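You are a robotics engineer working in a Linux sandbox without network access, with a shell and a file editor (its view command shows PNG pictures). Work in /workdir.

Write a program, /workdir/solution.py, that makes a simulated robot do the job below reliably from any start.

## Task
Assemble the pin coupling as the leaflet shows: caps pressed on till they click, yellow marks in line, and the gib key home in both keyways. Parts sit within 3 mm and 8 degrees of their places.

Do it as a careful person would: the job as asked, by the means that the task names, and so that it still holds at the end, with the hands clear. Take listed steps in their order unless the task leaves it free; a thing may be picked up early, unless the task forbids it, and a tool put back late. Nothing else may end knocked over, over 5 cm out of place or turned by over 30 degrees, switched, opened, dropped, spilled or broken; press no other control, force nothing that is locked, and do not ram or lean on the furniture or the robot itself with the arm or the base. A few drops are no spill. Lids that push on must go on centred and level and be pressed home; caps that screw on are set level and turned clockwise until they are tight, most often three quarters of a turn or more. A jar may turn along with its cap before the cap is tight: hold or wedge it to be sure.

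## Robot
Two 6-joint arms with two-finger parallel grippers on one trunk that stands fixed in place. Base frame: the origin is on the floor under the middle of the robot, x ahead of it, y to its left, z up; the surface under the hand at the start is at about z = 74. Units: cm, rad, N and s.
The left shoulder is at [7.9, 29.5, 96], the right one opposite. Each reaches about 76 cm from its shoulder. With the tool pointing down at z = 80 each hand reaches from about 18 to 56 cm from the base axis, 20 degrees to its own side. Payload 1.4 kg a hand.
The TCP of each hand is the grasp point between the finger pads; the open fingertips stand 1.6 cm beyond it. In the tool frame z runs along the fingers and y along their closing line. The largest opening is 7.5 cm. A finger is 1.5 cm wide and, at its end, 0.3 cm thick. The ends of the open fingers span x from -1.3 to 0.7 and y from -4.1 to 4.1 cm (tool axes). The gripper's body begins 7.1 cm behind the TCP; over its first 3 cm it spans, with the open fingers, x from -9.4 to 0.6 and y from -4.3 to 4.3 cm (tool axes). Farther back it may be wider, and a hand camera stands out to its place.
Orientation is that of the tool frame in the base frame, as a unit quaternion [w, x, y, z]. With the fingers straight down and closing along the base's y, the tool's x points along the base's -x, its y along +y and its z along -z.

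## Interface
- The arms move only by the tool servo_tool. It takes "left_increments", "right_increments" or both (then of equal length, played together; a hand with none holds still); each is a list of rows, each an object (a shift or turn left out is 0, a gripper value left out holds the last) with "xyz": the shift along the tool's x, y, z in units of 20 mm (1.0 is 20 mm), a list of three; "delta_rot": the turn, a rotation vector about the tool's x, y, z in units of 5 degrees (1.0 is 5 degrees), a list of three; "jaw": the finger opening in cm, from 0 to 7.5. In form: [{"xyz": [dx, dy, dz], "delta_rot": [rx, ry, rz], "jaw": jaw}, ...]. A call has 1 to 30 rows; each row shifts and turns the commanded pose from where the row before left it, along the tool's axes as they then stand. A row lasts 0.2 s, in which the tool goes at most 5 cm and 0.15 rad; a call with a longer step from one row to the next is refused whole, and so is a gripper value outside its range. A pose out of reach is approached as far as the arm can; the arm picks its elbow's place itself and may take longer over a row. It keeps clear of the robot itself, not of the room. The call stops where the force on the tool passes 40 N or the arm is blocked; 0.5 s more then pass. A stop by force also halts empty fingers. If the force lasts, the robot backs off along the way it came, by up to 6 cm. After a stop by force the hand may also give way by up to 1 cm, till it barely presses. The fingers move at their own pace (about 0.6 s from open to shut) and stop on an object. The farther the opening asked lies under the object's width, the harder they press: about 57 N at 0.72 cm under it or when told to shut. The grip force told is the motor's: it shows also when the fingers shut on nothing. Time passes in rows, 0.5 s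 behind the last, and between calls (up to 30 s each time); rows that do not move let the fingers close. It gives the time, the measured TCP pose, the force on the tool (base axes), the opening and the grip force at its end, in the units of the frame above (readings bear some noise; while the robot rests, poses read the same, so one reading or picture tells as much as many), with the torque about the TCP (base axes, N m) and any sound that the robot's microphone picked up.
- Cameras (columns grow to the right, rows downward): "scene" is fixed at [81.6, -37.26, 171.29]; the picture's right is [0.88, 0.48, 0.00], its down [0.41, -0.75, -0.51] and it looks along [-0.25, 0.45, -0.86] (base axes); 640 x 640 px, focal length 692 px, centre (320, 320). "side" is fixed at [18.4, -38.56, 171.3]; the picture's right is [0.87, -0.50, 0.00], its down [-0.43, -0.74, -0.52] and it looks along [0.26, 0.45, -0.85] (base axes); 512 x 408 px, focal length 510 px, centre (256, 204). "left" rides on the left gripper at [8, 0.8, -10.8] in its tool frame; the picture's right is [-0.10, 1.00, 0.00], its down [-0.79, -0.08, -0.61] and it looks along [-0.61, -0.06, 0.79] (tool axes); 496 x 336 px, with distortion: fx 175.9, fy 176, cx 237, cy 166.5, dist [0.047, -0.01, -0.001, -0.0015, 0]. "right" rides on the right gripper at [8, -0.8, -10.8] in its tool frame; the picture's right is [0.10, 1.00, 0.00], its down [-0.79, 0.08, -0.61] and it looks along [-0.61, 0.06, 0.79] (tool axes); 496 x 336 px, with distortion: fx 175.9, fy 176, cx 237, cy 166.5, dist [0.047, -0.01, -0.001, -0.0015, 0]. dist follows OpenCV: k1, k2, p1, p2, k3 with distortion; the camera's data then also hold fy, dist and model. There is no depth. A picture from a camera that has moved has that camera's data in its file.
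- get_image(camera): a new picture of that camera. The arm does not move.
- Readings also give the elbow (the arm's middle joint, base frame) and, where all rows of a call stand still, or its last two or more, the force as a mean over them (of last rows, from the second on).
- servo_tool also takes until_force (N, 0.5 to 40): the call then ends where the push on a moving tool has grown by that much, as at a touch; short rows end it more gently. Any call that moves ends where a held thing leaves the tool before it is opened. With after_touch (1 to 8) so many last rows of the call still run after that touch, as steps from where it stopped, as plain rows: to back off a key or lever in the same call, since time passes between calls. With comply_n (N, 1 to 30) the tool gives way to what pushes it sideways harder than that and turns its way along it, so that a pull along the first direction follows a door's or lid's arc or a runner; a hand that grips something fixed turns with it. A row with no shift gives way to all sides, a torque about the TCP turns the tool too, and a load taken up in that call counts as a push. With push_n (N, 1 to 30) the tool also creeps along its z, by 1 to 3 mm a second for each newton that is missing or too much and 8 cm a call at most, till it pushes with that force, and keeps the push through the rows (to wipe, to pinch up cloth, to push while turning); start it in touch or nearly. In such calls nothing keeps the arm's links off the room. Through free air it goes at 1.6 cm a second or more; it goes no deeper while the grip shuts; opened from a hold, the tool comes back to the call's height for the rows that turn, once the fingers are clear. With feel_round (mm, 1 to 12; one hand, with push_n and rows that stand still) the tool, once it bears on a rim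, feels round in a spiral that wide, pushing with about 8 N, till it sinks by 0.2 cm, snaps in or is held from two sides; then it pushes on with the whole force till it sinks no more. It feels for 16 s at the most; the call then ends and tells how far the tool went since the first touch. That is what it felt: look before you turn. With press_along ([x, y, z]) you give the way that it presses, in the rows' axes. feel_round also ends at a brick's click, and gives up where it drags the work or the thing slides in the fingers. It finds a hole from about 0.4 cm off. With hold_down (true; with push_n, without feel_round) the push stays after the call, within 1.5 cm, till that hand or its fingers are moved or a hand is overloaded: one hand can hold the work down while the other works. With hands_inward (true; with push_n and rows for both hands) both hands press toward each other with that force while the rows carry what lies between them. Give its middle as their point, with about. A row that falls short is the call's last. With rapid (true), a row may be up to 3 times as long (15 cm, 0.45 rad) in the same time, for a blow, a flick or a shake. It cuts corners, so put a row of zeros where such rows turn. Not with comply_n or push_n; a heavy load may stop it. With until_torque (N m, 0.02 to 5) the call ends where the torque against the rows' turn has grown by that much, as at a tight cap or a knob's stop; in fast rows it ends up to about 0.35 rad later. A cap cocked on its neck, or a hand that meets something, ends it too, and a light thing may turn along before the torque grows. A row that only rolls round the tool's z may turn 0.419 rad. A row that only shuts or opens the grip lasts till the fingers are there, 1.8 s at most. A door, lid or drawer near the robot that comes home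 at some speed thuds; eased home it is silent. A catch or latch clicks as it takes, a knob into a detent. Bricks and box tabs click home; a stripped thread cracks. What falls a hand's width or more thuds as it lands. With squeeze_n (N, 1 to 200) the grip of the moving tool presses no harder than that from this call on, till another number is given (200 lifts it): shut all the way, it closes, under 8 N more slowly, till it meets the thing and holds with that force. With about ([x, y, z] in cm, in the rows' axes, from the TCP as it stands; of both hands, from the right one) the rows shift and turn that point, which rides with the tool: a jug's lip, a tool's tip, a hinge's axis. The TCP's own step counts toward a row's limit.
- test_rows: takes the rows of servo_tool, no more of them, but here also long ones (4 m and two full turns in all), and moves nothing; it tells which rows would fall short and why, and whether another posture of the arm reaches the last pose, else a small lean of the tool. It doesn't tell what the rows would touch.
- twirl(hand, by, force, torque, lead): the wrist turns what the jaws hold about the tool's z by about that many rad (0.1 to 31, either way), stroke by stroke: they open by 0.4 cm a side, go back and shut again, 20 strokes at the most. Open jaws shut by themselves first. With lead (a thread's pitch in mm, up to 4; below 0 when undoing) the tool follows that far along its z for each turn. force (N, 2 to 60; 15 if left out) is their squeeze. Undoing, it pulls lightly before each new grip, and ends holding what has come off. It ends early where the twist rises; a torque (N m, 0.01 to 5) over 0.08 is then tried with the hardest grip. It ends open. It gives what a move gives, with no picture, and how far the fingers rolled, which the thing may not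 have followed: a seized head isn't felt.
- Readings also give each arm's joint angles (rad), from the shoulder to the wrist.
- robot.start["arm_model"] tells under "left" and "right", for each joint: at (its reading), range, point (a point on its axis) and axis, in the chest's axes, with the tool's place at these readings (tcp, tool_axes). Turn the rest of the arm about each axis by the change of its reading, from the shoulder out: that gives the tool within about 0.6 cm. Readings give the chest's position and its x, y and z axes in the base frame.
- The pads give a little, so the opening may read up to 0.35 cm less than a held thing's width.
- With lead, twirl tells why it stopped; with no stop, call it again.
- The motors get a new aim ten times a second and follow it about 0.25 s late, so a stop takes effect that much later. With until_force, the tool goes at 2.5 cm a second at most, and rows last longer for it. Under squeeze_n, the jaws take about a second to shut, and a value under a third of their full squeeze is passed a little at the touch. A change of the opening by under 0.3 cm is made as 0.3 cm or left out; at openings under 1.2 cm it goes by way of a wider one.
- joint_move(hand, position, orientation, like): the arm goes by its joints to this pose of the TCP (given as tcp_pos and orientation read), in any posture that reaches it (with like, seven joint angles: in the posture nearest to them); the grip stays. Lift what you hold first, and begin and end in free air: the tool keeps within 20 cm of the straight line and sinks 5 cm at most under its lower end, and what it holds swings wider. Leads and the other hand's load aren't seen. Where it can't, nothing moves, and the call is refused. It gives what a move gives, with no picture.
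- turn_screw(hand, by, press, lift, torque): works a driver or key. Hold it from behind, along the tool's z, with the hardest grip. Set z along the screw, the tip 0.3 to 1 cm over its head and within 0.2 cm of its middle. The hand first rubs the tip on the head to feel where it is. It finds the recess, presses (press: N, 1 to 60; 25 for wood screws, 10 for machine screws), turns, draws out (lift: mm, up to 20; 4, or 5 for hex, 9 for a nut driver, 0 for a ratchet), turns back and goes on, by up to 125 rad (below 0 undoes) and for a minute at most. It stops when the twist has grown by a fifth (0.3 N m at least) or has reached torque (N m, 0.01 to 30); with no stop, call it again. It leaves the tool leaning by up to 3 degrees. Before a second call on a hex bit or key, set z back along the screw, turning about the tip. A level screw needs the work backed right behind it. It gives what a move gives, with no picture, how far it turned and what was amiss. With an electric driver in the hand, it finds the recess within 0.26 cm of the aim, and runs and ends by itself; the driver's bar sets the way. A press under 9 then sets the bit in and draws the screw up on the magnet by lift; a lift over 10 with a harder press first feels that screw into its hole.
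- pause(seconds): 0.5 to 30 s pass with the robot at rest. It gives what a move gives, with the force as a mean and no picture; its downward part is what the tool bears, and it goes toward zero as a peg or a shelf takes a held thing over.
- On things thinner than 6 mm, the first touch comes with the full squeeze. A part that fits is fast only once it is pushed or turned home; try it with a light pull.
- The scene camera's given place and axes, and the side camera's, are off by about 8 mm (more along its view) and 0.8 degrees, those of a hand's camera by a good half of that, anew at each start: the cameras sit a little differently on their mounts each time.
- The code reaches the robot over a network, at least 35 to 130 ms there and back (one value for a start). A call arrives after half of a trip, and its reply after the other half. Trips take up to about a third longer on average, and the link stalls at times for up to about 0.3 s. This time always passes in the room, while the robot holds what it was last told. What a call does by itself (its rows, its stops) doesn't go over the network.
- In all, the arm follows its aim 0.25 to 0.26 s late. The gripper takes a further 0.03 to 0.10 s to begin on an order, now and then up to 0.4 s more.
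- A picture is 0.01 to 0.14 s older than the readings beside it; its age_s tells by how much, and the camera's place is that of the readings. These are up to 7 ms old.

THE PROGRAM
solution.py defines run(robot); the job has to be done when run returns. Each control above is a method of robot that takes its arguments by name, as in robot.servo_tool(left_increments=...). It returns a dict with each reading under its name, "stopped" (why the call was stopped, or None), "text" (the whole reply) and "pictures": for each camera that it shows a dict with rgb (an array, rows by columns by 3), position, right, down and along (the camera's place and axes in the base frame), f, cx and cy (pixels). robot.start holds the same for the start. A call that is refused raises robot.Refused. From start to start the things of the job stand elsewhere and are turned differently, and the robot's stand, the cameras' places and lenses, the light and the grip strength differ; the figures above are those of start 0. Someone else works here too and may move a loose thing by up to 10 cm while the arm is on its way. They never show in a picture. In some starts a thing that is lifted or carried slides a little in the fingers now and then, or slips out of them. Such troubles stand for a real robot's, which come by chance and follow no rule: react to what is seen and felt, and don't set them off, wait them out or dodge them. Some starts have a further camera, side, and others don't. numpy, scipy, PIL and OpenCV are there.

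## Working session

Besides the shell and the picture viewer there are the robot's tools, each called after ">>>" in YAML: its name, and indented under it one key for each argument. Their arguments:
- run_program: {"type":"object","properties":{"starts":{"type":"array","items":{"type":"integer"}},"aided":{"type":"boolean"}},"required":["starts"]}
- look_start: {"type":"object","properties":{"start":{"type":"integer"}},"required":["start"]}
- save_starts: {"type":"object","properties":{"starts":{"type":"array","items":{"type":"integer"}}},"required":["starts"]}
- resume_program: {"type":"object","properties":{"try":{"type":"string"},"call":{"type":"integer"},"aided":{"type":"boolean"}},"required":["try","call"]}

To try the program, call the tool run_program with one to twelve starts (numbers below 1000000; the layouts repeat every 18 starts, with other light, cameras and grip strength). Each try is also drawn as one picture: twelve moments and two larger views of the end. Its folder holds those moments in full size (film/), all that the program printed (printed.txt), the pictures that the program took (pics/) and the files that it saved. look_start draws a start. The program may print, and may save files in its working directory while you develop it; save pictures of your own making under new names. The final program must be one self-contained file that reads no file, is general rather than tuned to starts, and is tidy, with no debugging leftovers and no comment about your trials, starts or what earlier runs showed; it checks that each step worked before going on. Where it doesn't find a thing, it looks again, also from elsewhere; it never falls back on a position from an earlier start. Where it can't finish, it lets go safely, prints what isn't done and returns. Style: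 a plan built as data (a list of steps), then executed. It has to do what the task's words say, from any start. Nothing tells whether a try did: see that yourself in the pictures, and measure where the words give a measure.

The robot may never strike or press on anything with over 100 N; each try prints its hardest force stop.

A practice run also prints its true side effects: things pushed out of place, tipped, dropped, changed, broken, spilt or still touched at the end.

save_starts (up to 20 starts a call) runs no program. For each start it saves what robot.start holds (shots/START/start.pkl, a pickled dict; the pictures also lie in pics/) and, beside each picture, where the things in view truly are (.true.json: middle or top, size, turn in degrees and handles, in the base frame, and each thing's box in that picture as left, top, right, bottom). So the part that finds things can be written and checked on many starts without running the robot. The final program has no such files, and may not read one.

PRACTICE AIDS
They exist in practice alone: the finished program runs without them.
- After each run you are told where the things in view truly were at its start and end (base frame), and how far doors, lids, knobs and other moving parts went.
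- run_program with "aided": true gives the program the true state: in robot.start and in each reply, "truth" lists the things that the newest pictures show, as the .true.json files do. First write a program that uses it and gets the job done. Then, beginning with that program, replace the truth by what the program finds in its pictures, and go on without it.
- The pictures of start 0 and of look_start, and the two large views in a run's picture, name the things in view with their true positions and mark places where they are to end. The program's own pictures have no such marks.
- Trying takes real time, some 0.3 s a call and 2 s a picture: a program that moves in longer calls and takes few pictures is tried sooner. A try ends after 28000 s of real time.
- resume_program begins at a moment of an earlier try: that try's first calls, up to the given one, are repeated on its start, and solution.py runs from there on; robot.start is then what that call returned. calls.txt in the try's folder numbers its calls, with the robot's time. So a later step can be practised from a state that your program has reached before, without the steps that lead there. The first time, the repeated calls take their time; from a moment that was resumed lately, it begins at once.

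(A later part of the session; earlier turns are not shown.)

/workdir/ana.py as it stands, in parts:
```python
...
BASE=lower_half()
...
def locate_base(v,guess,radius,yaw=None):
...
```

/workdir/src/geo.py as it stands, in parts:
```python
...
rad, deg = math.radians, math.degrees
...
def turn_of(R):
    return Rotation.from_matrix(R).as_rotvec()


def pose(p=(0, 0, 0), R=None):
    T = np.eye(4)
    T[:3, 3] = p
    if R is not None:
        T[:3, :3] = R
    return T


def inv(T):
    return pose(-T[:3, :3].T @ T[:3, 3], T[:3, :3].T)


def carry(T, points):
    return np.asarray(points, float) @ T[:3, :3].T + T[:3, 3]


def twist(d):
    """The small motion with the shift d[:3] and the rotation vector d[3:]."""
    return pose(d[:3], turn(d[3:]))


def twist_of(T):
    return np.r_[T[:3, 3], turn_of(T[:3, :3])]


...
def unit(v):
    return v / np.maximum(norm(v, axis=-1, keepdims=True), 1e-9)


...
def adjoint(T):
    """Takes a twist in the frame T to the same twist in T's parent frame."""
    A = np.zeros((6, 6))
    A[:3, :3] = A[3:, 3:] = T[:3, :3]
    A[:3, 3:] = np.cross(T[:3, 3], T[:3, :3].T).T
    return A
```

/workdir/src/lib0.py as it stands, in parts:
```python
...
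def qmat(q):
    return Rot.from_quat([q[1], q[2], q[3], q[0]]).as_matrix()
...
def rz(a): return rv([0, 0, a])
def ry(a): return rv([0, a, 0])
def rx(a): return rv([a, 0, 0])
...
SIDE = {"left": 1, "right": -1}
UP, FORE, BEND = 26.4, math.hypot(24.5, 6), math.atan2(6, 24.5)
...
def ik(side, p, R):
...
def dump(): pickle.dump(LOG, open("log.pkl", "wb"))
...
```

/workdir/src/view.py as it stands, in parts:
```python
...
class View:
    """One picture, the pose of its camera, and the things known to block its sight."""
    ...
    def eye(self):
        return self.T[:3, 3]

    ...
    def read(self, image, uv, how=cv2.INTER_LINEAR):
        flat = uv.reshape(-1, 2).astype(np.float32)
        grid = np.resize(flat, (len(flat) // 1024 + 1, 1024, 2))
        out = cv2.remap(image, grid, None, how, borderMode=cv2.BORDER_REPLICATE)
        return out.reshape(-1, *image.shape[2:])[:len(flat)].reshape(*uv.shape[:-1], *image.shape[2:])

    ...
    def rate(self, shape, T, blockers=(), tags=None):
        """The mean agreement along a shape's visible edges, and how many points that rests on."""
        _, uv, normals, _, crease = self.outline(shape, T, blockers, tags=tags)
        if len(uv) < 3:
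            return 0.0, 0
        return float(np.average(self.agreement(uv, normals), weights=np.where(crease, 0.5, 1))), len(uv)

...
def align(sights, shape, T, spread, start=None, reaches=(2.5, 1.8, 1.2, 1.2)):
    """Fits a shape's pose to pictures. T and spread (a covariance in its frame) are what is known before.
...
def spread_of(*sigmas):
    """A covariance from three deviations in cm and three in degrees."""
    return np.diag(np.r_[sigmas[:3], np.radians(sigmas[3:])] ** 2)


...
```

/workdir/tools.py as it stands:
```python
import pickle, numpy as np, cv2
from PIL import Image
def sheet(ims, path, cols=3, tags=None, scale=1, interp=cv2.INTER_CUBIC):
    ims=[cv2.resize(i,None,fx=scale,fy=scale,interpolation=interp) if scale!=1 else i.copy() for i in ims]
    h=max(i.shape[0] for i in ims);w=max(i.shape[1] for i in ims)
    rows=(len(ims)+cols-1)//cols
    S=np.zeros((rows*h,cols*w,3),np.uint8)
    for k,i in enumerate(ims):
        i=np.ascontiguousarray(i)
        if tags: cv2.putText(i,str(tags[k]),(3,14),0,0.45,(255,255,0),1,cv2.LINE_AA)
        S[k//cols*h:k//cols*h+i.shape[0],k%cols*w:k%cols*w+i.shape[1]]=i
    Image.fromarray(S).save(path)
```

>>> run_program:
  starts: [0,6,13,16]
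  aided: true

```text
start 0: the program ran to its end; ended at 243 s after 291 calls; force stops 0; side effects: none; picture: runs/005_start0/film.png
truly, at the start (base frame, cm): drive pin middle [50.2, 20.8, 76.2], turned 7.0 degrees; brass pin washer middle [46.9, 43.9, 76.2], turned -93.0 degrees; rubber buffer middle [64.2, 5.8, 74.8], turned -58.0 degrees; drive pin middle [37.8, 54.5, 76.2], turned -46.0 degrees; brass pin washer middle [46.6, 39.1, 76.2], turned -93.0 degrees; rubber buffer middle [49.4, -28.2, 74.8], turned 151.0 degrees; drive pin middle [39.2, 22.4, 76.2], turned -52.0 degrees; brass pin washer middle [46.4, 34.3, 76.2], turned -93.0 degrees; rubber buffer middle [59.6, -5.1, 74.8], turned 113.0 degrees; drive pin middle [43.5, 16.4, 76.2], turned -126.0 degrees; brass pin washer middle [46.1, 29.5, 76.2], turned -93.0 degrees; rubber buffer middle [48.1, -9.7, 74.8], turned 7.0 degrees; centring piece middle [64.9, 24.8, 75.1], turned 125.0 degrees; upper coupling half middle [64.4, -18.5, 75.7], turned 171.0 degrees; keywayed shaft middle [49.2, 57.2, 77.1], turned 2.0 degrees; gib key middle [56.8, 32.4, 76.5], turned -99.0 degrees
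truly, at the end (base frame, cm): drive pin middle [50.2, 20.8, 76.2], turned 7.0 degrees; brass pin washer middle [46.9, 43.9, 76.2], turned -93.0 degrees; rubber buffer middle [64.2, 5.8, 74.8], turned -58.0 degrees; drive pin middle [37.8, 54.5, 76.2], turned -46.0 degrees; brass pin washer middle [46.6, 39.1, 76.2], turned -93.0 degrees; rubber buffer middle [49.4, -28.2, 74.8], turned 151.0 degrees; drive pin middle [39.2, 22.4, 76.2], turned -52.0 degrees; brass pin washer middle [46.4, 34.3, 76.2], turned -93.0 degrees; rubber buffer middle [59.6, -5.1, 74.8], turned 113.0 degrees; drive pin middle [43.5, 16.4, 76.2], turned -126.0 degrees; brass pin washer middle [46.1, 29.5, 76.2], turned -93.0 degrees; rubber buffer middle [48.1, -9.7, 74.8], turned 7.0 degrees; centring piece middle [64.9, 24.8, 75.1], turned 125.0 degrees; upper coupling half middle [64.4, -18.5, 75.7], turned 171.0 degrees; keywayed shaft middle [49.2, 57.2, 77.1], turned 2.0 degrees; gib key middle [56.8, 32.4, 76.5], turned -99.0 degrees
 -0.4] 7.5 None
right t 220.2 cmd [50.   8.3 84. ] err [ 0.07 -0.03  0.13] rot [ 0.13 -0.13 -0.19] F [-1.7, -1.2, 1.2] 7.5 None
z
right t 221.0 cmd [50.   8.3 84.1] err [0.03 0.01 0.06] rot [ 0.18 -0.26 -0.16] F [-1.3, -1.4, 0.0] 7.5 None
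right t 221.9 cmd [50.   8.3 84.2] err [ 0.03 -0.02 -0.03] rot [ 0.13 -0.13 -0.19] F [-2.9, -2.5, -0.9] 7.5 None
right t 222.7 cmd [50.   8.3 84.3] err [ 0.01 -0.07 -0.13] rot [ 0.09 -0.03 -0.18] F [-1.9, -1.6, 0.5] 7.5 None
right t 223.6 cmd [50.   8.3 84.4] err [-0.04 -0.08 -0.19] rot [-0.05  0.04 -0.19] F [-3.1, -2.6, -0.5] 7.5 None
right t 224.4 cmd [50.   8.3 84.3] err [-0.03 -0.06 -0.02] rot [-0.05  0.04 -0.19] F [-3.6, -4.3, -0.5] 7.5 None
right t 225.2 cmd [50.   8.3 84.2] err [ 0.   -0.09  0.08] rot [-0.05  0.04 -0.19] F [-1.7, -1.3, -0.1] 7.5 None
right t 226.0 cmd [50.   8.3 84.1] err [-0.04 -0.05  0.15] rot [-0.05  0.04 -0.19] F [-1.9, -0.9, 1.0] 7.5 None
right t 226.8 cmd [50.   8.3 84. ] err [-0.12 -0.08  0.06] rot [-0.08  0.03 -0.09] F [1.9, 1.7, 1.6] 7.5 None
right t 227.6 cmd [50.   8.3 83.9] err [-0.09 -0.13  0.13] rot [-0.12  0.13 -0.08] F [-0.6, -0.3, 0.1] 7.5 None
right t 228.4 cmd [50.   8.3 83.8] err [-0.15 -0.18 -0.06] rot [-0.27  0.23 -0.14] F [2.9, 2.4, -0.4] 7.5 None
right t 229.2 cmd [50.   8.3 83.9] err [-0.17 -0.16 -0.17] rot [-0.27  0.23 -0.14] F [0.9, 1.3, -0.9] 7.5 None
right t 230.0 cmd [50.   8.3 84. ] err [-0.09 -0.15 -0.19] rot [-0.12  0.13 -0.08] F [-2.1, -2.3, -0.4] 7.5 None
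right t 231.2 cmd [50.   8.3 88. ] err [-0.07 -0.05 -0.1 ] rot [ 0.06 -0.04 -0.07] F [4.1, 4.2, -0.4] 7.5 None
right t 234.7 cmd [ 35. -35.  86.] err [-0.06 -0.01 -0.07] rot [-0.11  0.04  0.  ] F [3.0, -0.7, -0.7] 7.5 None
right t 235.5 cmd [ 35. -35.  86.] err [-0.09 -0.01 -0.07] rot [-0.11  0.16  0.  ] F [2.1, -1.0, -0.6] 7.5 None
right t 236.6 cmd [ 35. -35.  86.] err [-0.1  -0.03 -0.09] rot [-0.23  0.16 -0.1 ] F [0.6, 0.5, -0.4] 4.99 None
right t 237.7 cmd [ 35. -35.  86.] err [-0.16 -0.06 -0.12] rot [-0.12  0.04 -0.22] F [2.5, 0.3, -0.1] 3.01 None
right t 238.8 cmd [ 35. -35.  86.] err [-0.1  -0.03 -0.03] rot [-0.11  0.04  0.  ] F [0.7, 0.1, -0.2] 1.5 None
right t 239.9 cmd [ 35. -35.  86.] err [-0.1  -0.04 -0.03] rot [-0.12  0.04 -0.11] F [-0.5, 1.0, -0.7] 0.0 None
right t 241.4 cmd [ 35. -35.  86.] err [-0.14 -0.01 -0.04] rot [-0.11  0.04  0.  ] F [1.2, -0.4, 1.0] 7.5 None
right t 243.0 cmd [ 28. -45.  97.] err [ 0.01 -0.16 -0.12] rot [-0.46 -0.11 -0.  ] F [2.0, -1.8, 1.2] 7.5 None
real 444.71440744400024

start 6: the program ran to its end; ended at 231 s after 294 calls; force stops 0; side effects: none; picture: runs/005_start6/film.png
truly, at the start (base frame, cm): drive pin middle [69.8, 10.8, 76.2], turned -125.0 degrees; brass pin washer middle [52.2, 24.6, 76.2], turned -88.0 degrees; rubber buffer middle [41.7, -37.6, 74.8], turned 179.0 degrees; drive pin middle [49.2, 30.7, 76.2], turned 22.0 degrees; brass pin washer middle [52.3, 19.8, 76.2], turned -88.0 degrees; rubber buffer middle [46.3, -26.1, 74.8], turned 162.0 degrees; drive pin middle [42.5, 9.7, 76.2], turned 26.0 degrees; brass pin washer middle [52.5, 15.0, 76.2], turned -88.0 degrees; rubber buffer middle [38.5, -12.9, 74.8], turned -69.0 degrees; drive pin middle [40.0, -6.8, 76.2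], turned -150.0 degrees; brass pin washer middle [52.6, 10.2, 76.2], turned -88.0 degrees; rubber buffer middle [54.9, -27.2, 74.8], turned -131.0 degrees; centring piece middle [50.5, 39.0, 75.1], turned -105.0 degrees; upper coupling half middle [60.9, -17.4, 75.7], turned -151.0 degrees; keywayed shaft middle [51.9, 44.7, 77.1], turned 10.0 degrees; gib key middle [63.0, 24.6, 76.5], turned -82.0 degrees
truly, at the end (base frame, cm): drive pin middle [69.8, 10.8, 76.2], turned -125.0 degrees; brass pin washer middle [52.2, 24.6, 76.2], turned -88.0 degrees; rubber buffer middle [41.7, -37.6, 74.8], turned 179.0 degrees; drive pin middle [49.2, 30.7, 76.2], turned 22.0 degrees; brass pin washer middle [52.3, 19.8, 76.2], turned -88.0 degrees; rubber buffer middle [46.3, -26.1, 74.8], turned 162.0 degrees; drive pin middle [42.5, 9.7, 76.2], turned 26.0 degrees; brass pin washer middle [52.5, 15.0, 76.2], turned -88.0 degrees; rubber buffer middle [38.5, -12.9, 74.8], turned -69.0 degrees; drive pin middle [40.0, -6.8, 76.2], turned -150.0 degrees; brass pin washer middle [52.6, 10.2, 76.2], turned -88.0 degrees; rubber buffer middle [54.9, -27.2, 74.8], turned -131.0 degrees; centring piece middle [50.5, 39.0, 75.1], turned -105.0 degrees; upper coupling half middle [60.9, -17.4, 75.7], turned -151.0 degrees; keywayed shaft middle [51.9, 44.7, 77.1], turned 10.0 degrees; gib key middle [63.0, 24.6, 76.5], turned -82.0 degrees
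ne
right t 207.8 cmd [56.  -0.7 84. ] err [-0.06  0.09  0.  ] rot [-0.08 -0.17  0.08] F [-3.2, -1.4, -0.4] 7.49 None
z
right t 208.6 cmd [56.  -0.7 84.1] err [0.05 0.1  0.12] rot [-0.01 -0.41  0.09] F [-3.8, -2.1, 0.4] 7.49 None
right t 209.4 cmd [56.  -0.7 84.2] err [0.03 0.09 0.05] rot [-0.01 -0.41  0.09] F [-2.1, -1.3, 0.2] 7.49 None
right t 210.3 cmd [56.  -0.7 84.3] err [ 0.02  0.1  -0.03] rot [-0.01 -0.41  0.09] F [1.7, 0.9, 0.2] 7.49 None
right t 211.1 cmd [56.  -0.7 84.4] err [-0.03  0.05 -0.13] rot [-0.05 -0.27  0.07] F [-1.1, -1.7, -0.3] 7.49 None
right t 211.9 cmd [56.  -0.7 84.3] err [-0.02  0.09 -0.01] rot [-0.05 -0.27  0.07] F [-2.8, -1.8, -1.3] 7.49 None
right t 212.8 cmd [56.  -0.7 84.2] err [-0.13  0.06 -0.04] rot [-0.21 -0.09  0.06] F [3.0, 1.9, -0.1] 7.49 None
right t 213.6 cmd [56.  -0.7 84.1] err [-0.11  0.01  0.01] rot [-0.24  0.02  0.07] F [2.4, 2.1, 0.0] 7.49 None
right t 214.4 cmd [56.  -0.7 84. ] err [-0.08  0.    0.09] rot [-0.18 -0.08 -0.05] F [-3.0, -1.4, 0.0] 7.49 None
right t 215.3 cmd [56.  -0.7 83.9] err [-0.07 -0.01  0.12] rot [-0.18 -0.08 -0.05] F [-3.2, -1.6, 0.8] 7.49 None
right t 216.1 cmd [56.  -0.7 83.8] err [-0.03  0.    0.22] rot [-0.18 -0.08 -0.05] F [0.5, 0.1, 1.1] 7.49 None
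right t 216.9 cmd [56.  -0.7 83.9] err [ 0.03 -0.02  0.16] rot [-0.15 -0.19 -0.06] F [-3.5, -2.8, 1.0] 7.49 None
right t 217.9 cmd [56.  -0.7 84. ] err [-0.03  0.01  0.01] rot [-0.18 -0.08 -0.05] F [1.4, 1.1, 1.1] 7.49 None
right t 219.0 cmd [56.  -0.7 88. ] err [-0.11  0.   -0.09] rot [-0.05 -0.16 -0.03] F [-2.3, -1.8, -1.2] 7.49 None
right t 222.0 cmd [ 35. -35.  86.] err [ 0.13 -0.09 -0.15] rot [-0.01 -0.19 -0.34] F [2.1, -0.4, -0.1] 7.49 None
right t 222.9 cmd [ 35. -35.  86.] err [ 0.09 -0.09 -0.13] rot [-0.01  0.04 -0.34] F [2.0, 0.0, -1.1] 7.49 None
right t 224.0 cmd [ 35. -35.  86.] err [ 0.05 -0.15 -0.15] rot [-0.    0.04 -0.11] F [-0.1, -0.4, -1.1] 4.99 None
right t 225.2 cmd [ 35. -35.  86.] err [ 0.06 -0.15 -0.13] rot [ 0.11  0.04 -0.12] F [-0.1, 1.2, -0.6] 3.0 None
right t 226.3 cmd [ 35. -35.  86.] err [ 0.07 -0.15 -0.15] rot [ 0.11  0.04 -0.12] F [0.4, -0.5, -0.3] 1.48 None
right t 227.5 cmd [ 35. -35.  86.] err [ 0.08 -0.15 -0.12] rot [ 0.11  0.04 -0.12] F [-0.3, 1.1, -0.7] 0.0 None
right t 228.8 cmd [ 35. -35.  86.] err [ 0.09 -0.15 -0.13] rot [ 0.11 -0.07 -0.12] F [0.5, -0.2, -1.2] 7.49 None
right t 230.5 cmd [ 28. -45.  97.] err [ 0.26  0.21 -0.05] rot [-0.34  0.23 -0.46] F [1.9, 0.6, -1.0] 7.49 None
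real 427.6540412902832

start 13: the program ran to its end; ended at 231 s after 295 calls; force stops 0; side effects: none; picture: runs/005_start13/film.png
truly, at the start (base frame, cm): drive pin middle [45.9, 10.4, 76.2], turned -161.0 degrees; brass pin washer middle [49.2, 32.0, 76.2], turned -92.0 degrees; rubber buffer middle [41.7, -36.7, 74.8], turned 37.0 degrees; drive pin middle [32.7, 15.0, 76.2], turned -41.0 degrees; brass pin washer middle [49.1, 27.2, 76.2], turned -92.0 degrees; rubber buffer middle [33.3, -7.8, 74.8], turned 117.0 degrees; drive pin middle [42.2, -3.2, 76.2], turned 123.0 degrees; brass pin washer middle [48.9, 22.4, 76.2], turned -92.0 degrees; rubber buffer middle [30.3, -0.3, 74.8], turned 28.0 degrees; drive pin middle [30.7, 5.9, 76.2], turned 19.0 degrees; brass pin washer middle [48.8, 17.6, 76.2], turned -92.0 degrees; rubber buffer middle [40.3, -45.0, 74.8], turned 125.0 degrees; centring piece middle [64.5, 16.2, 75.1], turned -100.0 degrees; upper coupling half middle [59.3, -37.4, 75.7], turned 96.0 degrees; keywayed shaft middle [49.9, 45.3, 77.1], turned -16.0 degrees; gib key middle [60.3, 23.5, 76.5], turned -98.0 degrees
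truly, at the end (base frame, cm): drive pin middle [45.9, 10.4, 76.2], turned -161.0 degrees; brass pin washer middle [49.2, 32.0, 76.2], turned -92.0 degrees; rubber buffer middle [41.7, -36.7, 74.8], turned 37.0 degrees; drive pin middle [32.7, 15.0, 76.2], turned -41.0 degrees; brass pin washer middle [49.1, 27.2, 76.2], turned -92.0 degrees; rubber buffer middle [33.3, -7.8, 74.8], turned 117.0 degrees; drive pin middle [42.2, -3.2, 76.2], turned 123.0 degrees; brass pin washer middle [48.9, 22.4, 76.2], turned -92.0 degrees; rubber buffer middle [30.3, -0.3, 74.8], turned 28.0 degrees; drive pin middle [30.7, 5.9, 76.2], turned 19.0 degrees; brass pin washer middle [48.8, 17.6, 76.2], turned -92.0 degrees; rubber buffer middle [40.3, -45.0, 74.8], turned 125.0 degrees; centring piece middle [64.5, 16.2, 75.1], turned -100.0 degrees; upper coupling half middle [59.3, -37.4, 75.7], turned 96.0 degrees; keywayed shaft middle [49.9, 45.3, 77.1], turned -16.0 degrees; gib key middle [60.3, 23.5, 76.5], turned -98.0 degrees
rot [0.18 0.18 0.01] F [-0.7, 0.8, 0.1] 7.49 None
right t 208.9 cmd [51.3 -0.3 84. ] err [0.12 0.13 0.21] rot [ 0.33 -0.03  0.16] F [-2.8, -2.4, -0.5] 7.49 None
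z
right t 209.7 cmd [51.3 -0.3 84.1] err [ 0.    0.01 -0.02] rot [0.3  0.07 0.17] F [1.3, 1.2, 0.6] 7.49 None
right t 210.5 cmd [51.3 -0.3 84.2] err [0.02 0.02 0.01] rot [0.33 0.08 0.06] F [-0.7, -0.4, -1.3] 7.49 None
right t 211.3 cmd [51.3 -0.3 84.3] err [-0.01  0.06 -0.04] rot [0.3  0.07 0.17] F [1.0, 1.3, 0.5] 7.49 None
right t 212.1 cmd [51.3 -0.3 84.4] err [ 0.04  0.   -0.09] rot [0.16 0.15 0.15] F [-1.5, -0.1, -1.3] 7.49 None
right t 212.8 cmd [51.3 -0.3 84.3] err [0.05 0.   0.02] rot [0.33 0.08 0.06] F [-0.5, 0.0, -0.9] 7.49 None
right t 213.6 cmd [51.3 -0.3 84.2] err [-0.07  0.   -0.05] rot [0.1  0.24 0.26] F [2.2, 2.3, 0.3] 7.49 None
right t 214.4 cmd [51.3 -0.3 84.1] err [-0.07  0.    0.04] rot [0.1  0.24 0.26] F [1.9, 1.5, 0.2] 7.49 None
right t 215.3 cmd [51.3 -0.3 84. ] err [-0.08  0.04  0.1 ] rot [0.1  0.24 0.26] F [3.2, 2.0, 0.4] 7.49 None
right t 216.1 cmd [51.3 -0.3 83.9] err [-0.03  0.03  0.18] rot [0.24 0.17 0.28] F [-2.1, -2.8, 0.3] 7.49 None
right t 217.0 cmd [51.3 -0.3 83.8] err [-0.03 -0.03  0.16] rot [0.15 0.18 0.12] F [-2.2, -0.9, 0.2] 7.49 None
right t 217.8 cmd [51.3 -0.3 83.9] err [0.03 0.01 0.14] rot [0.16 0.15 0.15] F [-3.4, -1.9, -0.4] 7.49 None
right t 218.5 cmd [51.3 -0.3 84. ] err [ 0.06 -0.04  0.07] rot [0.3  0.07 0.17] F [0.1, 0.0, -0.4] 7.49 None
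right t 219.5 cmd [51.3 -0.3 88. ] err [-0.09 -0.02 -0.18] rot [0.1  0.24 0.26] F [-0.1, -0.5, -2.0] 7.49 None
right t 222.5 cmd [ 35. -35.  86.] err [ 0.22 -0.08 -0.01] rot [-0.24 -0.19 -0.22] F [3.4, 0.0, -0.2] 7.49 None
right t 223.3 cmd [ 35. -35.  86.] err [ 0.21 -0.08 -0.01] rot [-0.24 -0.19 -0.22] F [2.3, -0.3, -0.4] 7.49 None
right t 224.3 cmd [ 35. -35.  86.] err [ 0.2  -0.12  0.02] rot [-0.24 -0.19 -0.33] F [3.4, -0.1, -0.6] 5.02 None
right t 225.4 cmd [ 35. -35.  86.] err [ 0.1  -0.08 -0.02] rot [-0.23  0.04 -0.1 ] F [-0.6, -0.5, -1.9] 3.0 None
right t 226.5 cmd [ 35. -35.  86.] err [ 0.09 -0.07  0.  ] rot [-0.12  0.04 -0.11] F [0.3, -0.1, -0.7] 1.48 None
right t 227.6 cmd [ 35. -35.  86.] err [ 0.11 -0.07  0.01] rot [-0.12  0.04 -0.11] F [0.2, 0.4, -1.8] 0.0 None
right t 229.0 cmd [ 35. -35.  86.] err [ 0.12 -0.06  0.  ] rot [-0.23 -0.07 -0.1 ] F [0.5, 0.4, 0.0] 7.49 None
right t 230.6 cmd [ 28. -45.  97.] err [-0.04 -0.08 -0.33] rot [-0.46 -0.11 -0.46] F [1.1, -1.1, -0.3] 7.49 None
real 435.68193531036377

start 16: the program ran to its end; ended at 238 s after 291 calls; force stops 0; side effects: none; picture: runs/005_start16/film.png
truly, at the start (base frame, cm): drive pin middle [60.3, 24.1, 76.2], turned 174.0 degrees; brass pin washer middle [41.9, 36.3, 76.2], turned -89.0 degrees; rubber buffer middle [38.0, -8.7, 74.8], turned -106.0 degrees; drive pin middle [55.5, 8.9, 76.2], turned -114.0 degrees; brass pin washer middle [42.0, 31.5, 76.2], turned -89.0 degrees; rubber buffer middle [50.8, -23.9, 74.8], turned -56.0 degrees; drive pin middle [27.3, 8.1, 76.2], turned -100.0 degrees; brass pin washer middle [42.1, 26.7, 76.2], turned -89.0 degrees; rubber buffer middle [33.8, 6.1, 74.8], turned 73.0 degrees; drive pin middle [43.6,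 -5.8, 76.2], turned -156.0 degrees; brass pin washer middle [42.1, 21.9, 76.2], turned -89.0 degrees; rubber buffer middle [35.1, -45.7, 74.8], turned 160.0 degrees; centring piece middle [60.6, 13.4, 75.1], turned -29.0 degrees; upper coupling half middle [57.2, -7.1, 75.7], turned -134.0 degrees; keywayed shaft middle [57.1, 44.9, 77.1], turned 53.0 degrees; gib key middle [50.3, 23.9, 76.5], turned -97.0 degrees
truly, at the end (base frame, cm): drive pin middle [60.3, 24.1, 76.2], turned 174.0 degrees; brass pin washer middle [41.9, 36.3, 76.2], turned -89.0 degrees; rubber buffer middle [38.0, -8.7, 74.8], turned -106.0 degrees; drive pin middle [55.5, 8.9, 76.2], turned -114.0 degrees; brass pin washer middle [42.0, 31.5, 76.2], turned -89.0 degrees; rubber buffer middle [50.8, -23.9, 74.8], turned -56.0 degrees; drive pin middle [27.3, 8.1, 76.2], turned -100.0 degrees; brass pin washer middle [42.1, 26.7, 76.2], turned -89.0 degrees; rubber buffer middle [33.8, 6.1, 74.8], turned 73.0 degrees; drive pin middle [43.6, -5.8, 76.2], turned -156.0 degrees; brass pin washer middle [42.1, 21.9, 76.2], turned -89.0 degrees; rubber buffer middle [35.1, -45.7, 74.8], turned 160.0 degrees; centring piece middle [60.6, 13.4, 75.1], turned -29.0 degrees; upper coupling half middle [57.2, -7.1, 75.7], turned -134.0 degrees; keywayed shaft middle [57.1, 44.9, 77.1], turned 53.0 degrees; gib key middle [50.3, 23.9, 76.5], turned -97.0 degrees
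0.9, -0.7] 7.5 None
right t 216.0 cmd [45.6  4.8 84. ] err [-0.05 -0.07 -0.04] rot [-0.29  0.03 -0.03] F [0.2, 1.2, 0.8] 7.5 None
z
right t 216.8 cmd [45.6  4.8 84.1] err [ 0.01  0.   -0.01] rot [-0.11 -0.13 -0.02] F [-1.6, -1.8, 0.4] 7.5 None
right t 217.6 cmd [45.6  4.8 84.2] err [ 0.   -0.03 -0.02] rot [-0.11 -0.13 -0.02] F [2.4, 2.2, -0.2] 7.5 None
right t 218.4 cmd [45.6  4.8 84.3] err [ 0.05 -0.01 -0.08] rot [-0.11 -0.13 -0.02] F [-1.9, -1.8, 0.3] 7.5 None
right t 219.2 cmd [45.6  4.8 84.4] err [ 0.06 -0.04 -0.17] rot [-0.08 -0.12 -0.12] F [-1.5, -1.1, -1.1] 7.5 None
right t 220.0 cmd [45.6  4.8 84.3] err [ 0.03 -0.01 -0.07] rot [-0.08 -0.12 -0.12] F [1.7, 1.0, -0.2] 7.5 None
right t 220.8 cmd [45.6  4.8 84.2] err [ 0.03 -0.02  0.02] rot [-0.08 -0.12 -0.12] F [0.5, 1.3, 0.3] 7.5 None
right t 221.6 cmd [45.6  4.8 84.1] err [ 0.08 -0.08  0.08] rot [-0.12 -0.02 -0.11] F [-1.3, -1.9, 2.1] 7.5 None
right t 222.4 cmd [45.6  4.8 84. ] err [ 0.07 -0.09  0.13] rot [-0.12 -0.02 -0.11] F [-0.5, -0.5, 1.1] 7.5 None
right t 223.2 cmd [45.6  4.8 83.9] err [ 0.04 -0.11  0.05] rot [-0.27  0.04 -0.13] F [-0.8, -0.2, 0.8] 7.5 None
right t 224.0 cmd [45.6  4.8 83.8] err [-0.01 -0.06  0.1 ] rot [-0.27  0.04 -0.13] F [0.4, 0.4, 1.6] 7.5 None
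right t 224.8 cmd [45.6  4.8 83.9] err [-0.05 -0.13 -0.01] rot [-0.32  0.18 -0.16] F [1.0, -0.1, 0.2] 7.5 None
right t 225.6 cmd [45.6  4.8 84. ] err [ 0.   -0.06 -0.04] rot [-0.27  0.04 -0.13] F [-1.2, -1.4, 0.1] 7.5 None
right t 226.6 cmd [45.6  4.8 88. ] err [-0.02  0.07 -0.47] rot [-0.22  0.06  0.1 ] F [0.8, 0.1, -1.6] 7.5 None
right t 229.9 cmd [ 35. -35.  86.] err [-0.22  0.12 -0.06] rot [-0.13 -0.19 -0.34] F [3.1, -0.3, 0.0] 7.5 None
right t 230.7 cmd [ 35. -35.  86.] err [-0.25  0.11 -0.06] rot [-0.13 -0.07 -0.34] F [3.0, 0.1, -0.4] 7.5 None
right t 231.8 cmd [ 35. -35.  86.] err [-0.24  0.12 -0.06] rot [-0.24 -0.07 -0.22] F [-0.8, 0.9, -0.6] 4.99 None
right t 232.9 cmd [ 35. -35.  86.] err [-0.23  0.11 -0.05] rot [-0.24 -0.07 -0.22] F [-0.6, -0.7, -1.2] 2.99 None
right t 234.0 cmd [ 35. -35.  86.] err [-0.27  0.1  -0.03] rot [-0.12 -0.07 -0.11] F [2.5, -1.2, 0.2] 1.5 None
right t 235.1 cmd [ 35. -35.  86.] err [-0.27  0.09 -0.05] rot [-0.12 -0.07 -0.11] F [0.4, 0.3, -0.1] 0.0 None
right t 236.4 cmd [ 35. -35.  86.] err [-0.26  0.1  -0.04] rot [-0.12 -0.07 -0.11] F [1.1, -0.2, -0.1] 7.45 None
right t 238.0 cmd [ 28. -45.  97.] err [ 0.11  0.02 -0.15] rot [-0.11  0.34 -0.46] F [0.5, 0.3, -1.2] 7.45 None
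real 448.6460952758789
```

```bash
cd /workdir; ls runs; tail -qn1 runs/00[5-8]*/printed.txt; sed -n '/^rad/,$p' runs/005*/printed.txt | head -42 | cut -c1-150
```

```text
002_start1
003_start0
004_start0
005_start0
005_start13
005_start16
005_start6
real 444.71440744400024
real 435.68193531036377
real 448.6460952758789
real 427.6540412902832
rad
left t 82.6 cmd [50.09  8.26 84.  ] err [-0.11  0.01  0.02] rot [-0.14  0.05  0.01] F [-3.1, 1.0, -1.1] 7.5 None
left t 83.5 cmd [50.18  8.21 84.  ] err [ 0.03 -0.03  0.09] rot [-0.28 -0.06 -0.04] F [-3.7, 2.5, -0.5] 7.5 None
left t 84.4 cmd [50.27  8.17 84.  ] err [-0.06  0.    0.1 ] rot [-0.3  -0.17 -0.03] F [-3.0, 2.0, -0.2] 7.5 None
left t 85.3 cmd [50.36  8.12 84.  ] err [ 0.02 -0.08  0.1 ] rot [-0.33 -0.28 -0.02] F [-2.9, 1.6, 0.1] 7.5 None
left t 86.2 cmd [50.27  8.17 84.  ] err [ 0.03 -0.08  0.  ] rot [-0.28 -0.06 -0.04] F [0.8, -0.2, 1.2] 7.5 None
left t 87.1 cmd [50.18  8.21 84.  ] err [-0.05 -0.08 -0.12] rot [-0.14  0.05  0.01] F [2.4, -1.6, -1.0] 7.5 None
left t 88.0 cmd [50.09  8.26 84.  ] err [-0.11 -0.05 -0.2 ] rot [-0.09  0.26 -0.  ] F [4.4, -1.9, -0.8] 7.5 None
left t 88.9 cmd [50.   8.3 84. ] err [-0.1  -0.02 -0.24] rot [-0.03  0.37 -0.12] F [2.4, -1.2, 0.4] 7.5 None
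left t 89.9 cmd [49.91  8.34 84.  ] err [-0.09 -0.   -0.24] rot [ 0.11  0.48 -0.07] F [2.2, -0.6, -1.2] 7.5 None
left t 90.8 cmd [49.82  8.39 84.  ] err [-0.13  0.04 -0.16] rot [-0.03  0.37 -0.12] F [4.1, -0.9, -0.5] 7.5 None
left t 91.7 cmd [49.91  8.34 84.  ] err [-0.17  0.04 -0.15] rot [-0.03  0.37 -0.12] F [-1.5, 1.1, 0.2] 7.5 None
left t 92.6 cmd [50.   8.3 84. ] err [-0.12  0.    0.01] rot [-0.14  0.05  0.01] F [-3.5, 1.5, 0.5] 7.5 None
lat
left t 93.5 cmd [50.04  8.39 84.  ] err [-0.07 -0.04  0.04] rot [-0.19 -0.05  0.12] F [-2.3, 1.1, -0.5] 7.5 None
left t 94.4 cmd [50.09  8.48 84.  ] err [-0.07 -0.01  0.03] rot [-0.19 -0.05  0.12] F [-0.2, 0.4, 0.7] 7.5 None
left t 95.3 cmd [50.13  8.57 84.  ] err [-0.12 -0.1   0.03] rot [-0.19 -0.05  0.12] F [-1.2, -0.1, 1.0] 7.5 None
left t 96.2 cmd [50.18  8.66 84.  ] err [-0.1  -0.07  0.02] rot [-0.22 -0.05  0.23] F [0.3, 0.3, 0.9] 7.5 None
left t 97.2 cmd [50.13  8.57 84.  ] err [-0.06  0.02  0.01] rot [-0.22 -0.05  0.23] F [-0.6, -0.4, 0.7] 7.5 None
left t 98.1 cmd [50.09  8.48 84.  ] err [-0.14  0.01 -0.04] rot [-0.17  0.06  0.12] F [1.3, -0.5, 0.6] 7.5 None
left t 99.0 cmd [50.04  8.39 84.  ] err [-0.1   0.03 -0.03] rot [-0.14  0.05  0.01] F [-2.2, 1.0, 0.0] 7.5 None
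left t 99.9 cmd [50.   8.3 84. ] err [-0.1   0.06 -0.01] rot [-0.14  0.05  0.01] F [0.5, 0.6, 0.6] 7.5 None
left t 100.8 cmd [49.96  8.21 84.  ] err [-0.08  0.03  0.02] rot [-0.14  0.05  0.01] F [-0.1, 0.5, 0.0] 7.5 None
left t 101.7 cmd [49.91  8.12 84.  ] err [-0.03  0.03 -0.02] rot [-0.22  0.04 -0.15] F [-2.1, 1.4, 1.4] 7.5 None
left t 102.6 cmd [49.96  8.21 84.  ] err [-0.07 -0.04  0.  ] rot [-0.17 -0.09 -0.01] F [-0.9, 0.0, 1.4] 7.5 None
left t 103.6 cmd [50.   8.3 84. ] err [-0.06 -0.02 -0.02] rot [-0.14  0.05  0.01] F [0.3, -0.2, 0.4] 7.5 None
z
left t 104.5 cmd [50.   8.3 84.1] err [-0.02 -0.02 -0.08] rot [-0.16 -0.06  0.02] F [-1.2, 0.2, -1.5] 7.5 None
left t 105.4 cmd [50.   8.3 84.2] err [-0.02 -0.02 -0.17] rot [-0.16 -0.06  0.02] F [-0.8, -0.6, -1.6] 7.5 None
left t 106.3 cmd [50.   8.3 84.3] err [-0.06  0.   -0.22] rot [-0.16 -0.06  0.02] F [0.8, -0.8, -1.1] 7.5 None
left t 107.2 cmd [50.   8.3 84.4] err [-0.08 -0.05 -0.2 ] rot [-0.16 -0.06  0.02] F [0.0, -0.5, -1.9] 7.5 None
left t 108.1 cmd [50.   8.3 84.3] err [-0.03 -0.06 -0.07] rot [-0.16 -0.06  0.02] F [-1.6, 0.3, -0.7] 7.5 None
left t 109.0 cmd [50.   8.3 84.2] err [-0.03 -0.06  0.01] rot [-0.16 -0.06  0.02] F [-0.7, 0.0, -0.5] 7.5 None
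left t 109.9 cmd [50.   8.3 84.1] err [-0.03 -0.05  0.09] rot [-0.16 -0.06  0.02] F [-2.5, 0.6, 0.1] 7.5 None
left t 110.8 cmd [50.   8.3 84. ] err [-0.02 -0.01  0.07] rot [-0.17  0.06  0.12] F [-0.2, 0.9, 1.8] 7.5 None
left t 111.7 cmd [50.   8.3 83.9] err [-0.09 -0.05  0.08] rot [-0.17  0.06  0.12] F [0.8, -1.1, 0.6] 7.5 None
left t 112.6 cmd [50.   8.3 83.8] err [-0.08 -0.04  0.13] rot [-0.17  0.06  0.12] F [0.0, 0.0, 1.8] 7.5 None
left t 113.5 cmd [50.   8.3 83.9] err [-0.07 -0.03  0.03] rot [-0.17  0.06  0.12] F [0.7, 0.1, 0.8] 7.5 None
left t 114.5 cmd [50.   8.3 84. ] err [-0.06 -0.02 -0.05] rot [-0.17  0.06  0.12] F [0.4, 0.2, 0.5] 7.5 None
left t 115.6 cmd [50.   8.3 88. ] err [-0.05  0.01 -0.24] rot [-0.17  0.06  0.12] F [0.9, -0.3, -2.1] 7.5 None
left t 118.0 cmd [35. 35. 86.] err [ 0.01 -0.05 -0.09] rot [ 0.02 -0.19  0.46] F [3.0, 0.0, -0.6] 7.5 None
left t 118.8 cmd [35. 35. 86.] err [-0.02 -0.05 -0.09] rot [ 0.02 -0.19  0.46] F [2.5, 0.3, -0.3] 7.5 None
```

```bash
cd /workdir; cat > /tmp/cal1.py <<'E'
exec(open('/workdir/ana.py').read())
BS={0:(50,8.3),6:(56,-0.7),13:(51.3,-0.3),16:(45.6,4.8)}
out={}
for s,b in BS.items():
    L=pickle.load(open(f'/workdir/runs/005_start{s}/log.pkl','rb')); out[s]=[]
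    for l in L:
        if l['tag']=='jaw': continue
        v=View(l['pic']); r,F,H=locate_base(v,(*b,74),4.5,yaw=math.pi)[0]
        F,H=align([(v,np.eye(4),())],BASE,F,spread_of(3,3,3,20,20,20),reaches=(2,1.2,1.2))
        n=l['arm']; rd=l['read']
        out[s].append(dict(tag=l['tag'],arm=n,rate=v.rate(BASE,F)[0],rel=inv(v.told)@F,H=H,told=v.told,tool=pose(rd[n+'_tcp_pos'],qmat(rd[n+'_orientation'])),q=rd[n+'_joint angles'],cmd=l['cmd']))
    print(s,np.array([o['rate'] for o in out[s] if o['tag']=='cal']))
pickle.dump(out,open('/tmp/cal1.pkl','wb'))
E
python3 /tmp/cal1.py
cat > /tmp/cal2.py <<'E'
exec(open('/workdir/ana.py').read())
out=pickle.load(open('/tmp/cal1.pkl','rb'))
for s,O in out.items():
  for n in SIDE:
    M=np.array([twist_of(inv(o['tool'])@o['told'])[:3] for o in O if o['arm']==n]); 
    E=[]
    for o in O:
        if o['arm']==n and o['rate']>0.45 and o['tag']=='cal':
            F=o['told']@o['rel']; E.append(np.r_[F[:3,3],np.degrees(turn_of(F[:3,:3]@rz(math.pi).T))])
    print(s,n,'mount',M.mean(0),M.std(0),'base mean',np.mean(E,0),'sd',np.std(E,0))
E
python3 /tmp/cal2.py
```

```text
0 [0.36 0.79 0.78 0.67 0.82 0.68 0.73 0.81 0.78 0.75 0.76 0.71 0.81 0.8  0.75 0.71 0.81 0.7  0.78 0.81 0.74 0.78 0.76 0.56 0.77 0.71 0.63 0.78 0.74 0.43 0.8  0.59 0.72 0.74 0.76 0.64 0.74 0.4  0.64
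 0.77]
6 [0.41 0.5  0.7  0.79 0.54 0.51 0.76 0.55 0.69 0.51 0.76 0.45 0.63 0.36 0.47 0.72 0.67 0.75 0.63 0.76 0.61 0.81 0.8  0.71 0.81 0.32 0.63 0.3  0.83 0.58 0.8  0.8  0.76 0.81 0.32 0.78 0.57 0.8  0.69
 0.4 ]
13 [0.38 0.74 0.67 0.69 0.7  0.76 0.55 0.71 0.7  0.64 0.73 0.76 0.73 0.64 0.7  0.63 0.76 0.64 0.49 0.75 0.58 0.8  0.79 0.37 0.79 0.8  0.8  0.83 0.81 0.74 0.72 0.41 0.69 0.8  0.79 0.71 0.77 0.81 0.76
 0.74]
16 [0.46 0.79 0.75 0.71 0.79 0.73 0.77 0.78 0.79 0.73 0.79 0.75 0.79 0.81 0.79 0.8  0.78 0.78 0.79 0.78 0.78 0.77 0.76 0.78 0.77 0.76 0.77 0.76 0.7  0.23 0.81 0.73 0.62 0.85 0.8  0.71 0.77 0.76 0.54
 0.76]
0 left mount [  7.98   0.76 -10.81] [0.02 0.02 0.02] base mean [51.41  8.78 73.86  1.01  0.69 -1.97] sd [0.48 0.64 0.21 0.73 0.69 0.34]
0 right mount [  7.98  -0.8  -10.83] [0.03 0.02 0.02] base mean [51.07  9.95 74.63  1.94  0.47 -0.38] sd [0.28 0.17 0.14 0.35 0.6  0.49]
6 left mount [  7.95   0.75 -10.79] [0.02 0.02 0.02] base mean [56.09 -1.64 74.51 -1.74  0.62  1.92] sd [0.41 0.28 0.33 1.61 1.12 1.47]
6 right mount [  7.96  -0.81 -10.82] [0.02 0.02 0.03] base mean [56.55 -0.42 74.9   0.1  -1.12  1.73] sd [0.21 0.52 0.17 0.56 0.97 0.36]
13 left mount [  8.     0.79 -10.82] [0.02 0.02 0.02] base mean [50.93 -0.38 73.99  1.12  1.58  0.81] sd [0.24 0.28 0.16 0.75 0.54 0.34]
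13 right mount [  7.99  -0.77 -10.82] [0.04 0.02 0.04] base mean [51.08 -1.51 73.85 -1.45  2.13  0.84] sd [0.37 0.35 0.12 0.58 0.64 0.26]
16 left mount [  7.99   0.75 -10.83] [0.03 0.03 0.02] base mean [46.43  3.99 74.21  2.14 -0.14 -1.33] sd [0.52 0.52 0.19 0.78 0.61 0.75]
16 right mount [  7.99  -0.8  -10.84] [0.03 0.03 0.03] base mean [46.14  4.6  74.34  1.18  0.5  -1.15] sd [0.31 0.4  0.18 0.53 0.6  0.25]
```

```bash
cd /workdir; cat > /tmp/cal2.py <<'E'
exec(open('/workdir/ana.py').read())
out=pickle.load(open('/tmp/cal1.pkl','rb'))
def chain(side,q):
    a,s,e,w,y,r=q; J=[]
    R=rz(a); p=np.array([6.0,30.0*SIDE[side],96.0]); J.append((p,Z)); p=p+R@[2,0,0]; J.append((p,R@Y))
    R=R@ry(s); p=p+R@[0,0,UP]; J.append((p,R@Y))
    R=R@ry(e-math.pi/2); p=p+R@[24.5,0,6]; J.append((p,R@Y))
    R=R@ry(w-math.pi/2); p=p+R@[0,0,-7.4]; J.append((p,R@X))
    R=R@rx(y); J.append((p,R@Z)); R=R@rz(r)
    ms=[(1.2,(J[1][0]+J[2][0])/2),(1.0,(J[2][0]+J[3][0])/2),(.45,J[3][0]+.3*(p-J[3][0])),(.4,p),(.7,p+R@[0,0,-7])]
    tau=[sum(m*np.cross(c-J[i][0],-Z)@J[i][1]*0.0981 for m,c in ms[max(i-1,0):]) for i in range(6)]
    return J,np.array(tau)
def basis(o,kinds):
    n=o['arm']; q=ik(n,o['tool'][:3,3],o['tool'][:3,:3]); J,tau=chain(n,q); C=o['told']; A=adjoint(inv(C))
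    S=[A@np.r_[np.cross(p,a),a] for p,a in J]; cols=[];sg=[];nm=[]
    for i in range(6): cols.append(S[i]);sg.append(rad(2));nm.append(f'o{i+1}')
    for i in range(6): cols.append(np.eye(6)[i]);sg.append(.4 if i<3 else rad(.5));nm.append(f'm{i}')
    if 'sag' in kinds:
        for i in (1,2,3,4): cols.append(S[i]*tau[i]/[0,8,5,1,1][i]);sg.append(rad(2));nm.append(f'k{i+1}')
    if 'lash' in kinds:
        for i in (3,4): cols.append(S[i]*np.tanh(tau[i]/.1));sg.append(rad(1));nm.append(f'b{i+1}')
    if 'gain' in kinds:
        for i in range(6): cols.append(S[i]*(q[i]-[0,1,1,1,0,0][i]));sg.append(rad(1));nm.append(f'g{i+1}')
    if 'root' in kinds:
        for i in range(6): cols.append(A@adjoint(pose(J[0][0]))@np.eye(6)[i]);sg.append(.3 if i<3 else rad(.5));nm.append(f'r{i}')
    if 'tcp' in kinds:
        for i in range(6): cols.append(A@adjoint(o['tool'])@np.eye(6)[i]);sg.append(.3 if i<3 else rad(2));nm.append(f't{i}')
    if 'len' in kinds:
        for i in (1,2): cols.append(A@np.r_[unit(J[i+1][0]-J[i][0]),0,0,0]);sg.append(.2);nm.append(f'l{i}')
    return np.array(cols).T,np.array(sg),nm,q,tau
def solve(s,kinds,show=False):
    O=[o for o in out[s] if o['rate']>0.6 and o['tag']=='cal']
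    Bs=[basis(o,kinds) for o in O]; sg=Bs[0][1]; n=len(sg); B0=np.mean([(o['told']@o['rel'])[:3,3] for o in O],0)
    def res(x,raw=False):
        B=pose((B0[0]+x[-3],B0[1]+x[-2],74+x[-4]),rz(math.pi+x[-1])); R=[]
        for o,b in zip(O,Bs):
            th=x[:n] if o['arm']=='left' else x[n:2*n]
            C=o['told']@twist(b[0]@th); F=C@o['rel']; e=np.r_[carry(F,[0,0,5])-carry(B,[0,0,5]),turn_of(F[:3,:3]@B[:3,:3].T)]
            R.append(e)
        R=np.array(R)
        if raw: return R
        return np.r_[(R/([.05]*3+[rad(.2)]*3)).ravel(),x[:n]/sg,x[n:2*n]/sg,x[-4]/.1]
    r=least_squares(res,np.zeros(2*n+4),loss='soft_l1'); R=res(r.x,True); R[:,3:]=np.degrees(R[:,3:])
    print(s,kinds,'rms',np.sqrt((R**2).mean(0)).round(3),'cost %.0f'%r.cost,'B',B0[:2]+r.x[-3:-1],'%.2f %.2f'%(r.x[-4],deg(r.x[-1])))
    if show:
        for k in (0,1): print('   ',' '.join(f'{nm}={(deg(v) if g<.1 else v):.2f}' for nm,v,g in zip(Bs[0][2],r.x[k*n:k*n+n],sg)))
    return O,Bs,R
if __name__=='__main__':
  for s in out:
    for kinds in ((),('sag',),('sag','lash'),('sag','gain'),('sag','root'),('sag','len'),('sag','tcp')): solve(s,kinds,kinds==('sag',))
E
python3 /tmp/cal2.py
```

```text
0 () rms [0.1  0.13 0.1  0.47 0.41 0.45] cost 224 B [51.39  8.72] -0.01 -0.19
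0 ('sag',) rms [0.1  0.11 0.09 0.43 0.4  0.42] cost 205 B [51.1   8.82] 0.07 -0.17
    o1=-0.02 o2=-2.81 o3=1.73 o4=-0.92 o5=0.05 o6=2.07 m0=-0.22 m1=-0.84 m2=-0.28 m3=-0.02 m4=-0.21 m5=-0.19 k2=1.02 k3=-0.81 k4=1.03 k5=1.22
    o1=0.14 o2=-1.00 o3=2.10 o4=-0.04 o5=-1.76 o6=0.88 m0=-0.19 m1=-0.12 m2=-0.15 m3=0.08 m4=0.10 m5=0.10 k2=0.81 k3=-1.44 k4=0.40 k5=3.31
0 ('sag', 'lash') rms [0.1  0.1  0.1  0.43 0.39 0.42] cost 198 B [51.07  8.83] 0.06 -0.15
0 ('sag', 'gain') rms [0.1  0.09 0.08 0.42 0.4  0.41] cost 187 B [50.84  9.07] 0.04 0.17
0 ('sag', 'root') rms [0.08 0.1  0.1  0.41 0.38 0.38] cost 189 B [51.09  8.71] 0.03 -0.18
0 ('sag', 'len') rms [0.09 0.09 0.08 0.44 0.37 0.42] cost 188 B [50.42  9.14] 0.04 0.24
0 ('sag', 'tcp') rms [0.1  0.11 0.09 0.43 0.4  0.42] cost 204 B [51.1   8.82] 0.07 -0.17
6 () rms [0.09 0.09 0.11 0.96 0.57 0.55] cost 188 B [56.08 -1.45] 0.14 -0.74
6 ('sag',) rms [0.06 0.09 0.12 1.03 0.49 0.57] cost 174 B [56.03 -1.36] 0.06 -0.67
    o1=-0.48 o2=0.79 o3=-0.57 o4=0.63 o5=0.95 o6=-4.01 m0=-0.19 m1=-0.38 m2=0.24 m3=0.19 m4=0.29 m5=0.66 k2=0.28 k3=-1.57 k4=2.70 k5=-0.40
    o1=-0.39 o2=0.02 o3=-0.51 o4=0.81 o5=-0.46 o6=-2.19 m0=0.07 m1=-0.34 m2=-0.05 m3=0.27 m4=0.03 m5=0.12 k2=0.24 k3=0.27 k4=0.42 k5=2.28
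6 ('sag', 'lash') rms [0.06 0.09 0.12 1.02 0.49 0.57] cost 174 B [56.05 -1.35] 0.05 -0.65
6 ('sag', 'gain') rms [0.06 0.07 0.08 1.01 0.47 0.52] cost 161 B [55.75 -2.42] 0.06 -1.60
6 ('sag', 'root') rms [0.06 0.09 0.1  1.01 0.5  0.56] cost 169 B [56.   -1.52] 0.03 -0.75
6 ('sag', 'len') rms [0.06 0.08 0.1  1.02 0.5  0.56] cost 170 B [55.78 -1.42] 0.02 -0.69
6 ('sag', 'tcp') rms [0.06 0.09 0.12 1.03 0.49 0.57] cost 172 B [56.01 -1.32] 0.05 -0.62
13 () rms [0.1  0.1  0.11 0.52 0.52 0.32] cost 217 B [52.03 -0.42] 0.07 0.38
13 ('sag',) rms [0.09 0.1  0.11 0.5  0.5  0.31] cost 208 B [51.98 -0.33] 0.06 0.46
    o1=0.88 o2=-1.61 o3=0.97 o4=-1.86 o5=0.09 o6=-0.79 m0=-0.13 m1=-0.35 m2=0.12 m3=0.01 m4=-0.55 m5=-0.20 k2=0.52 k3=0.07 k4=0.04 k5=-0.06
    o1=0.47 o2=0.53 o3=-1.52 o4=-2.22 o5=-0.37 o6=-0.83 m0=0.10 m1=-0.01 m2=-0.27 m3=-0.31 m4=-0.03 m5=0.02 k2=0.15 k3=0.50 k4=0.85 k5=2.45
13 ('sag', 'lash') rms [0.09 0.1  0.12 0.5  0.46 0.32] cost 203 B [51.96 -0.33] 0.06 0.47
13 ('sag', 'gain') rms [0.09 0.09 0.1  0.48 0.47 0.31] cost 196 B [51.78 -0.69] 0.04 0.24
13 ('sag', 'root') rms [0.09 0.09 0.12 0.48 0.47 0.28] cost 198 B [51.93 -0.49] 0.03 0.35
13 ('sag', 'len') rms [0.1  0.09 0.1  0.5  0.45 0.31] cost 200 B [51.64 -0.62] 0.02 0.30
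13 ('sag', 'tcp') rms [0.09 0.1  0.11 0.5  0.5  0.31] cost 207 B [51.97 -0.33] 0.05 0.44
16 () rms [0.14 0.19 0.14 0.47 0.49 0.33] cost 243 B [46.38  3.7 ] 0.01 0.12
16 ('sag',) rms [0.1  0.18 0.19 0.42 0.42 0.33] cost 224 B [46.    3.84] 0.06 -0.00
    o1=0.32 o2=-2.24 o3=1.87 o4=-1.25 o5=-1.27 o6=1.52 m0=0.07 m1=-0.74 m2=-0.32 m3=0.04 m4=-0.18 m5=-0.35 k2=0.87 k3=-0.49 k4=0.45 k5=0.64
    o1=-0.04 o2=-1.60 o3=-0.14 o4=0.41 o5=-0.32 o6=1.49 m0=-0.05 m1=-0.56 m2=-0.09 m3=-0.31 m4=-0.23 m5=-0.23 k2=0.97 k3=-0.02 k4=1.37 k5=4.61
16 ('sag', 'lash') rms [0.1  0.18 0.19 0.41 0.4  0.32] cost 219 B [46.03  3.84] 0.04 -0.02
16 ('sag', 'gain') rms [0.07 0.14 0.17 0.42 0.41 0.28] cost 205 B [45.91  3.71] 0.05 -0.14
16 ('sag', 'root') rms [0.09 0.18 0.19 0.42 0.4  0.31] cost 216 B [46.01  3.81] 0.03 -0.09
16 ('sag', 'len') rms [0.06 0.14 0.19 0.45 0.4  0.32] cost 210 B [45.73  3.52] 0.00 -0.23
16 ('sag', 'tcp') rms [0.1  0.18 0.2  0.42 0.41 0.33] cost 223 B [45.99  3.81] 0.06 -0.04
```

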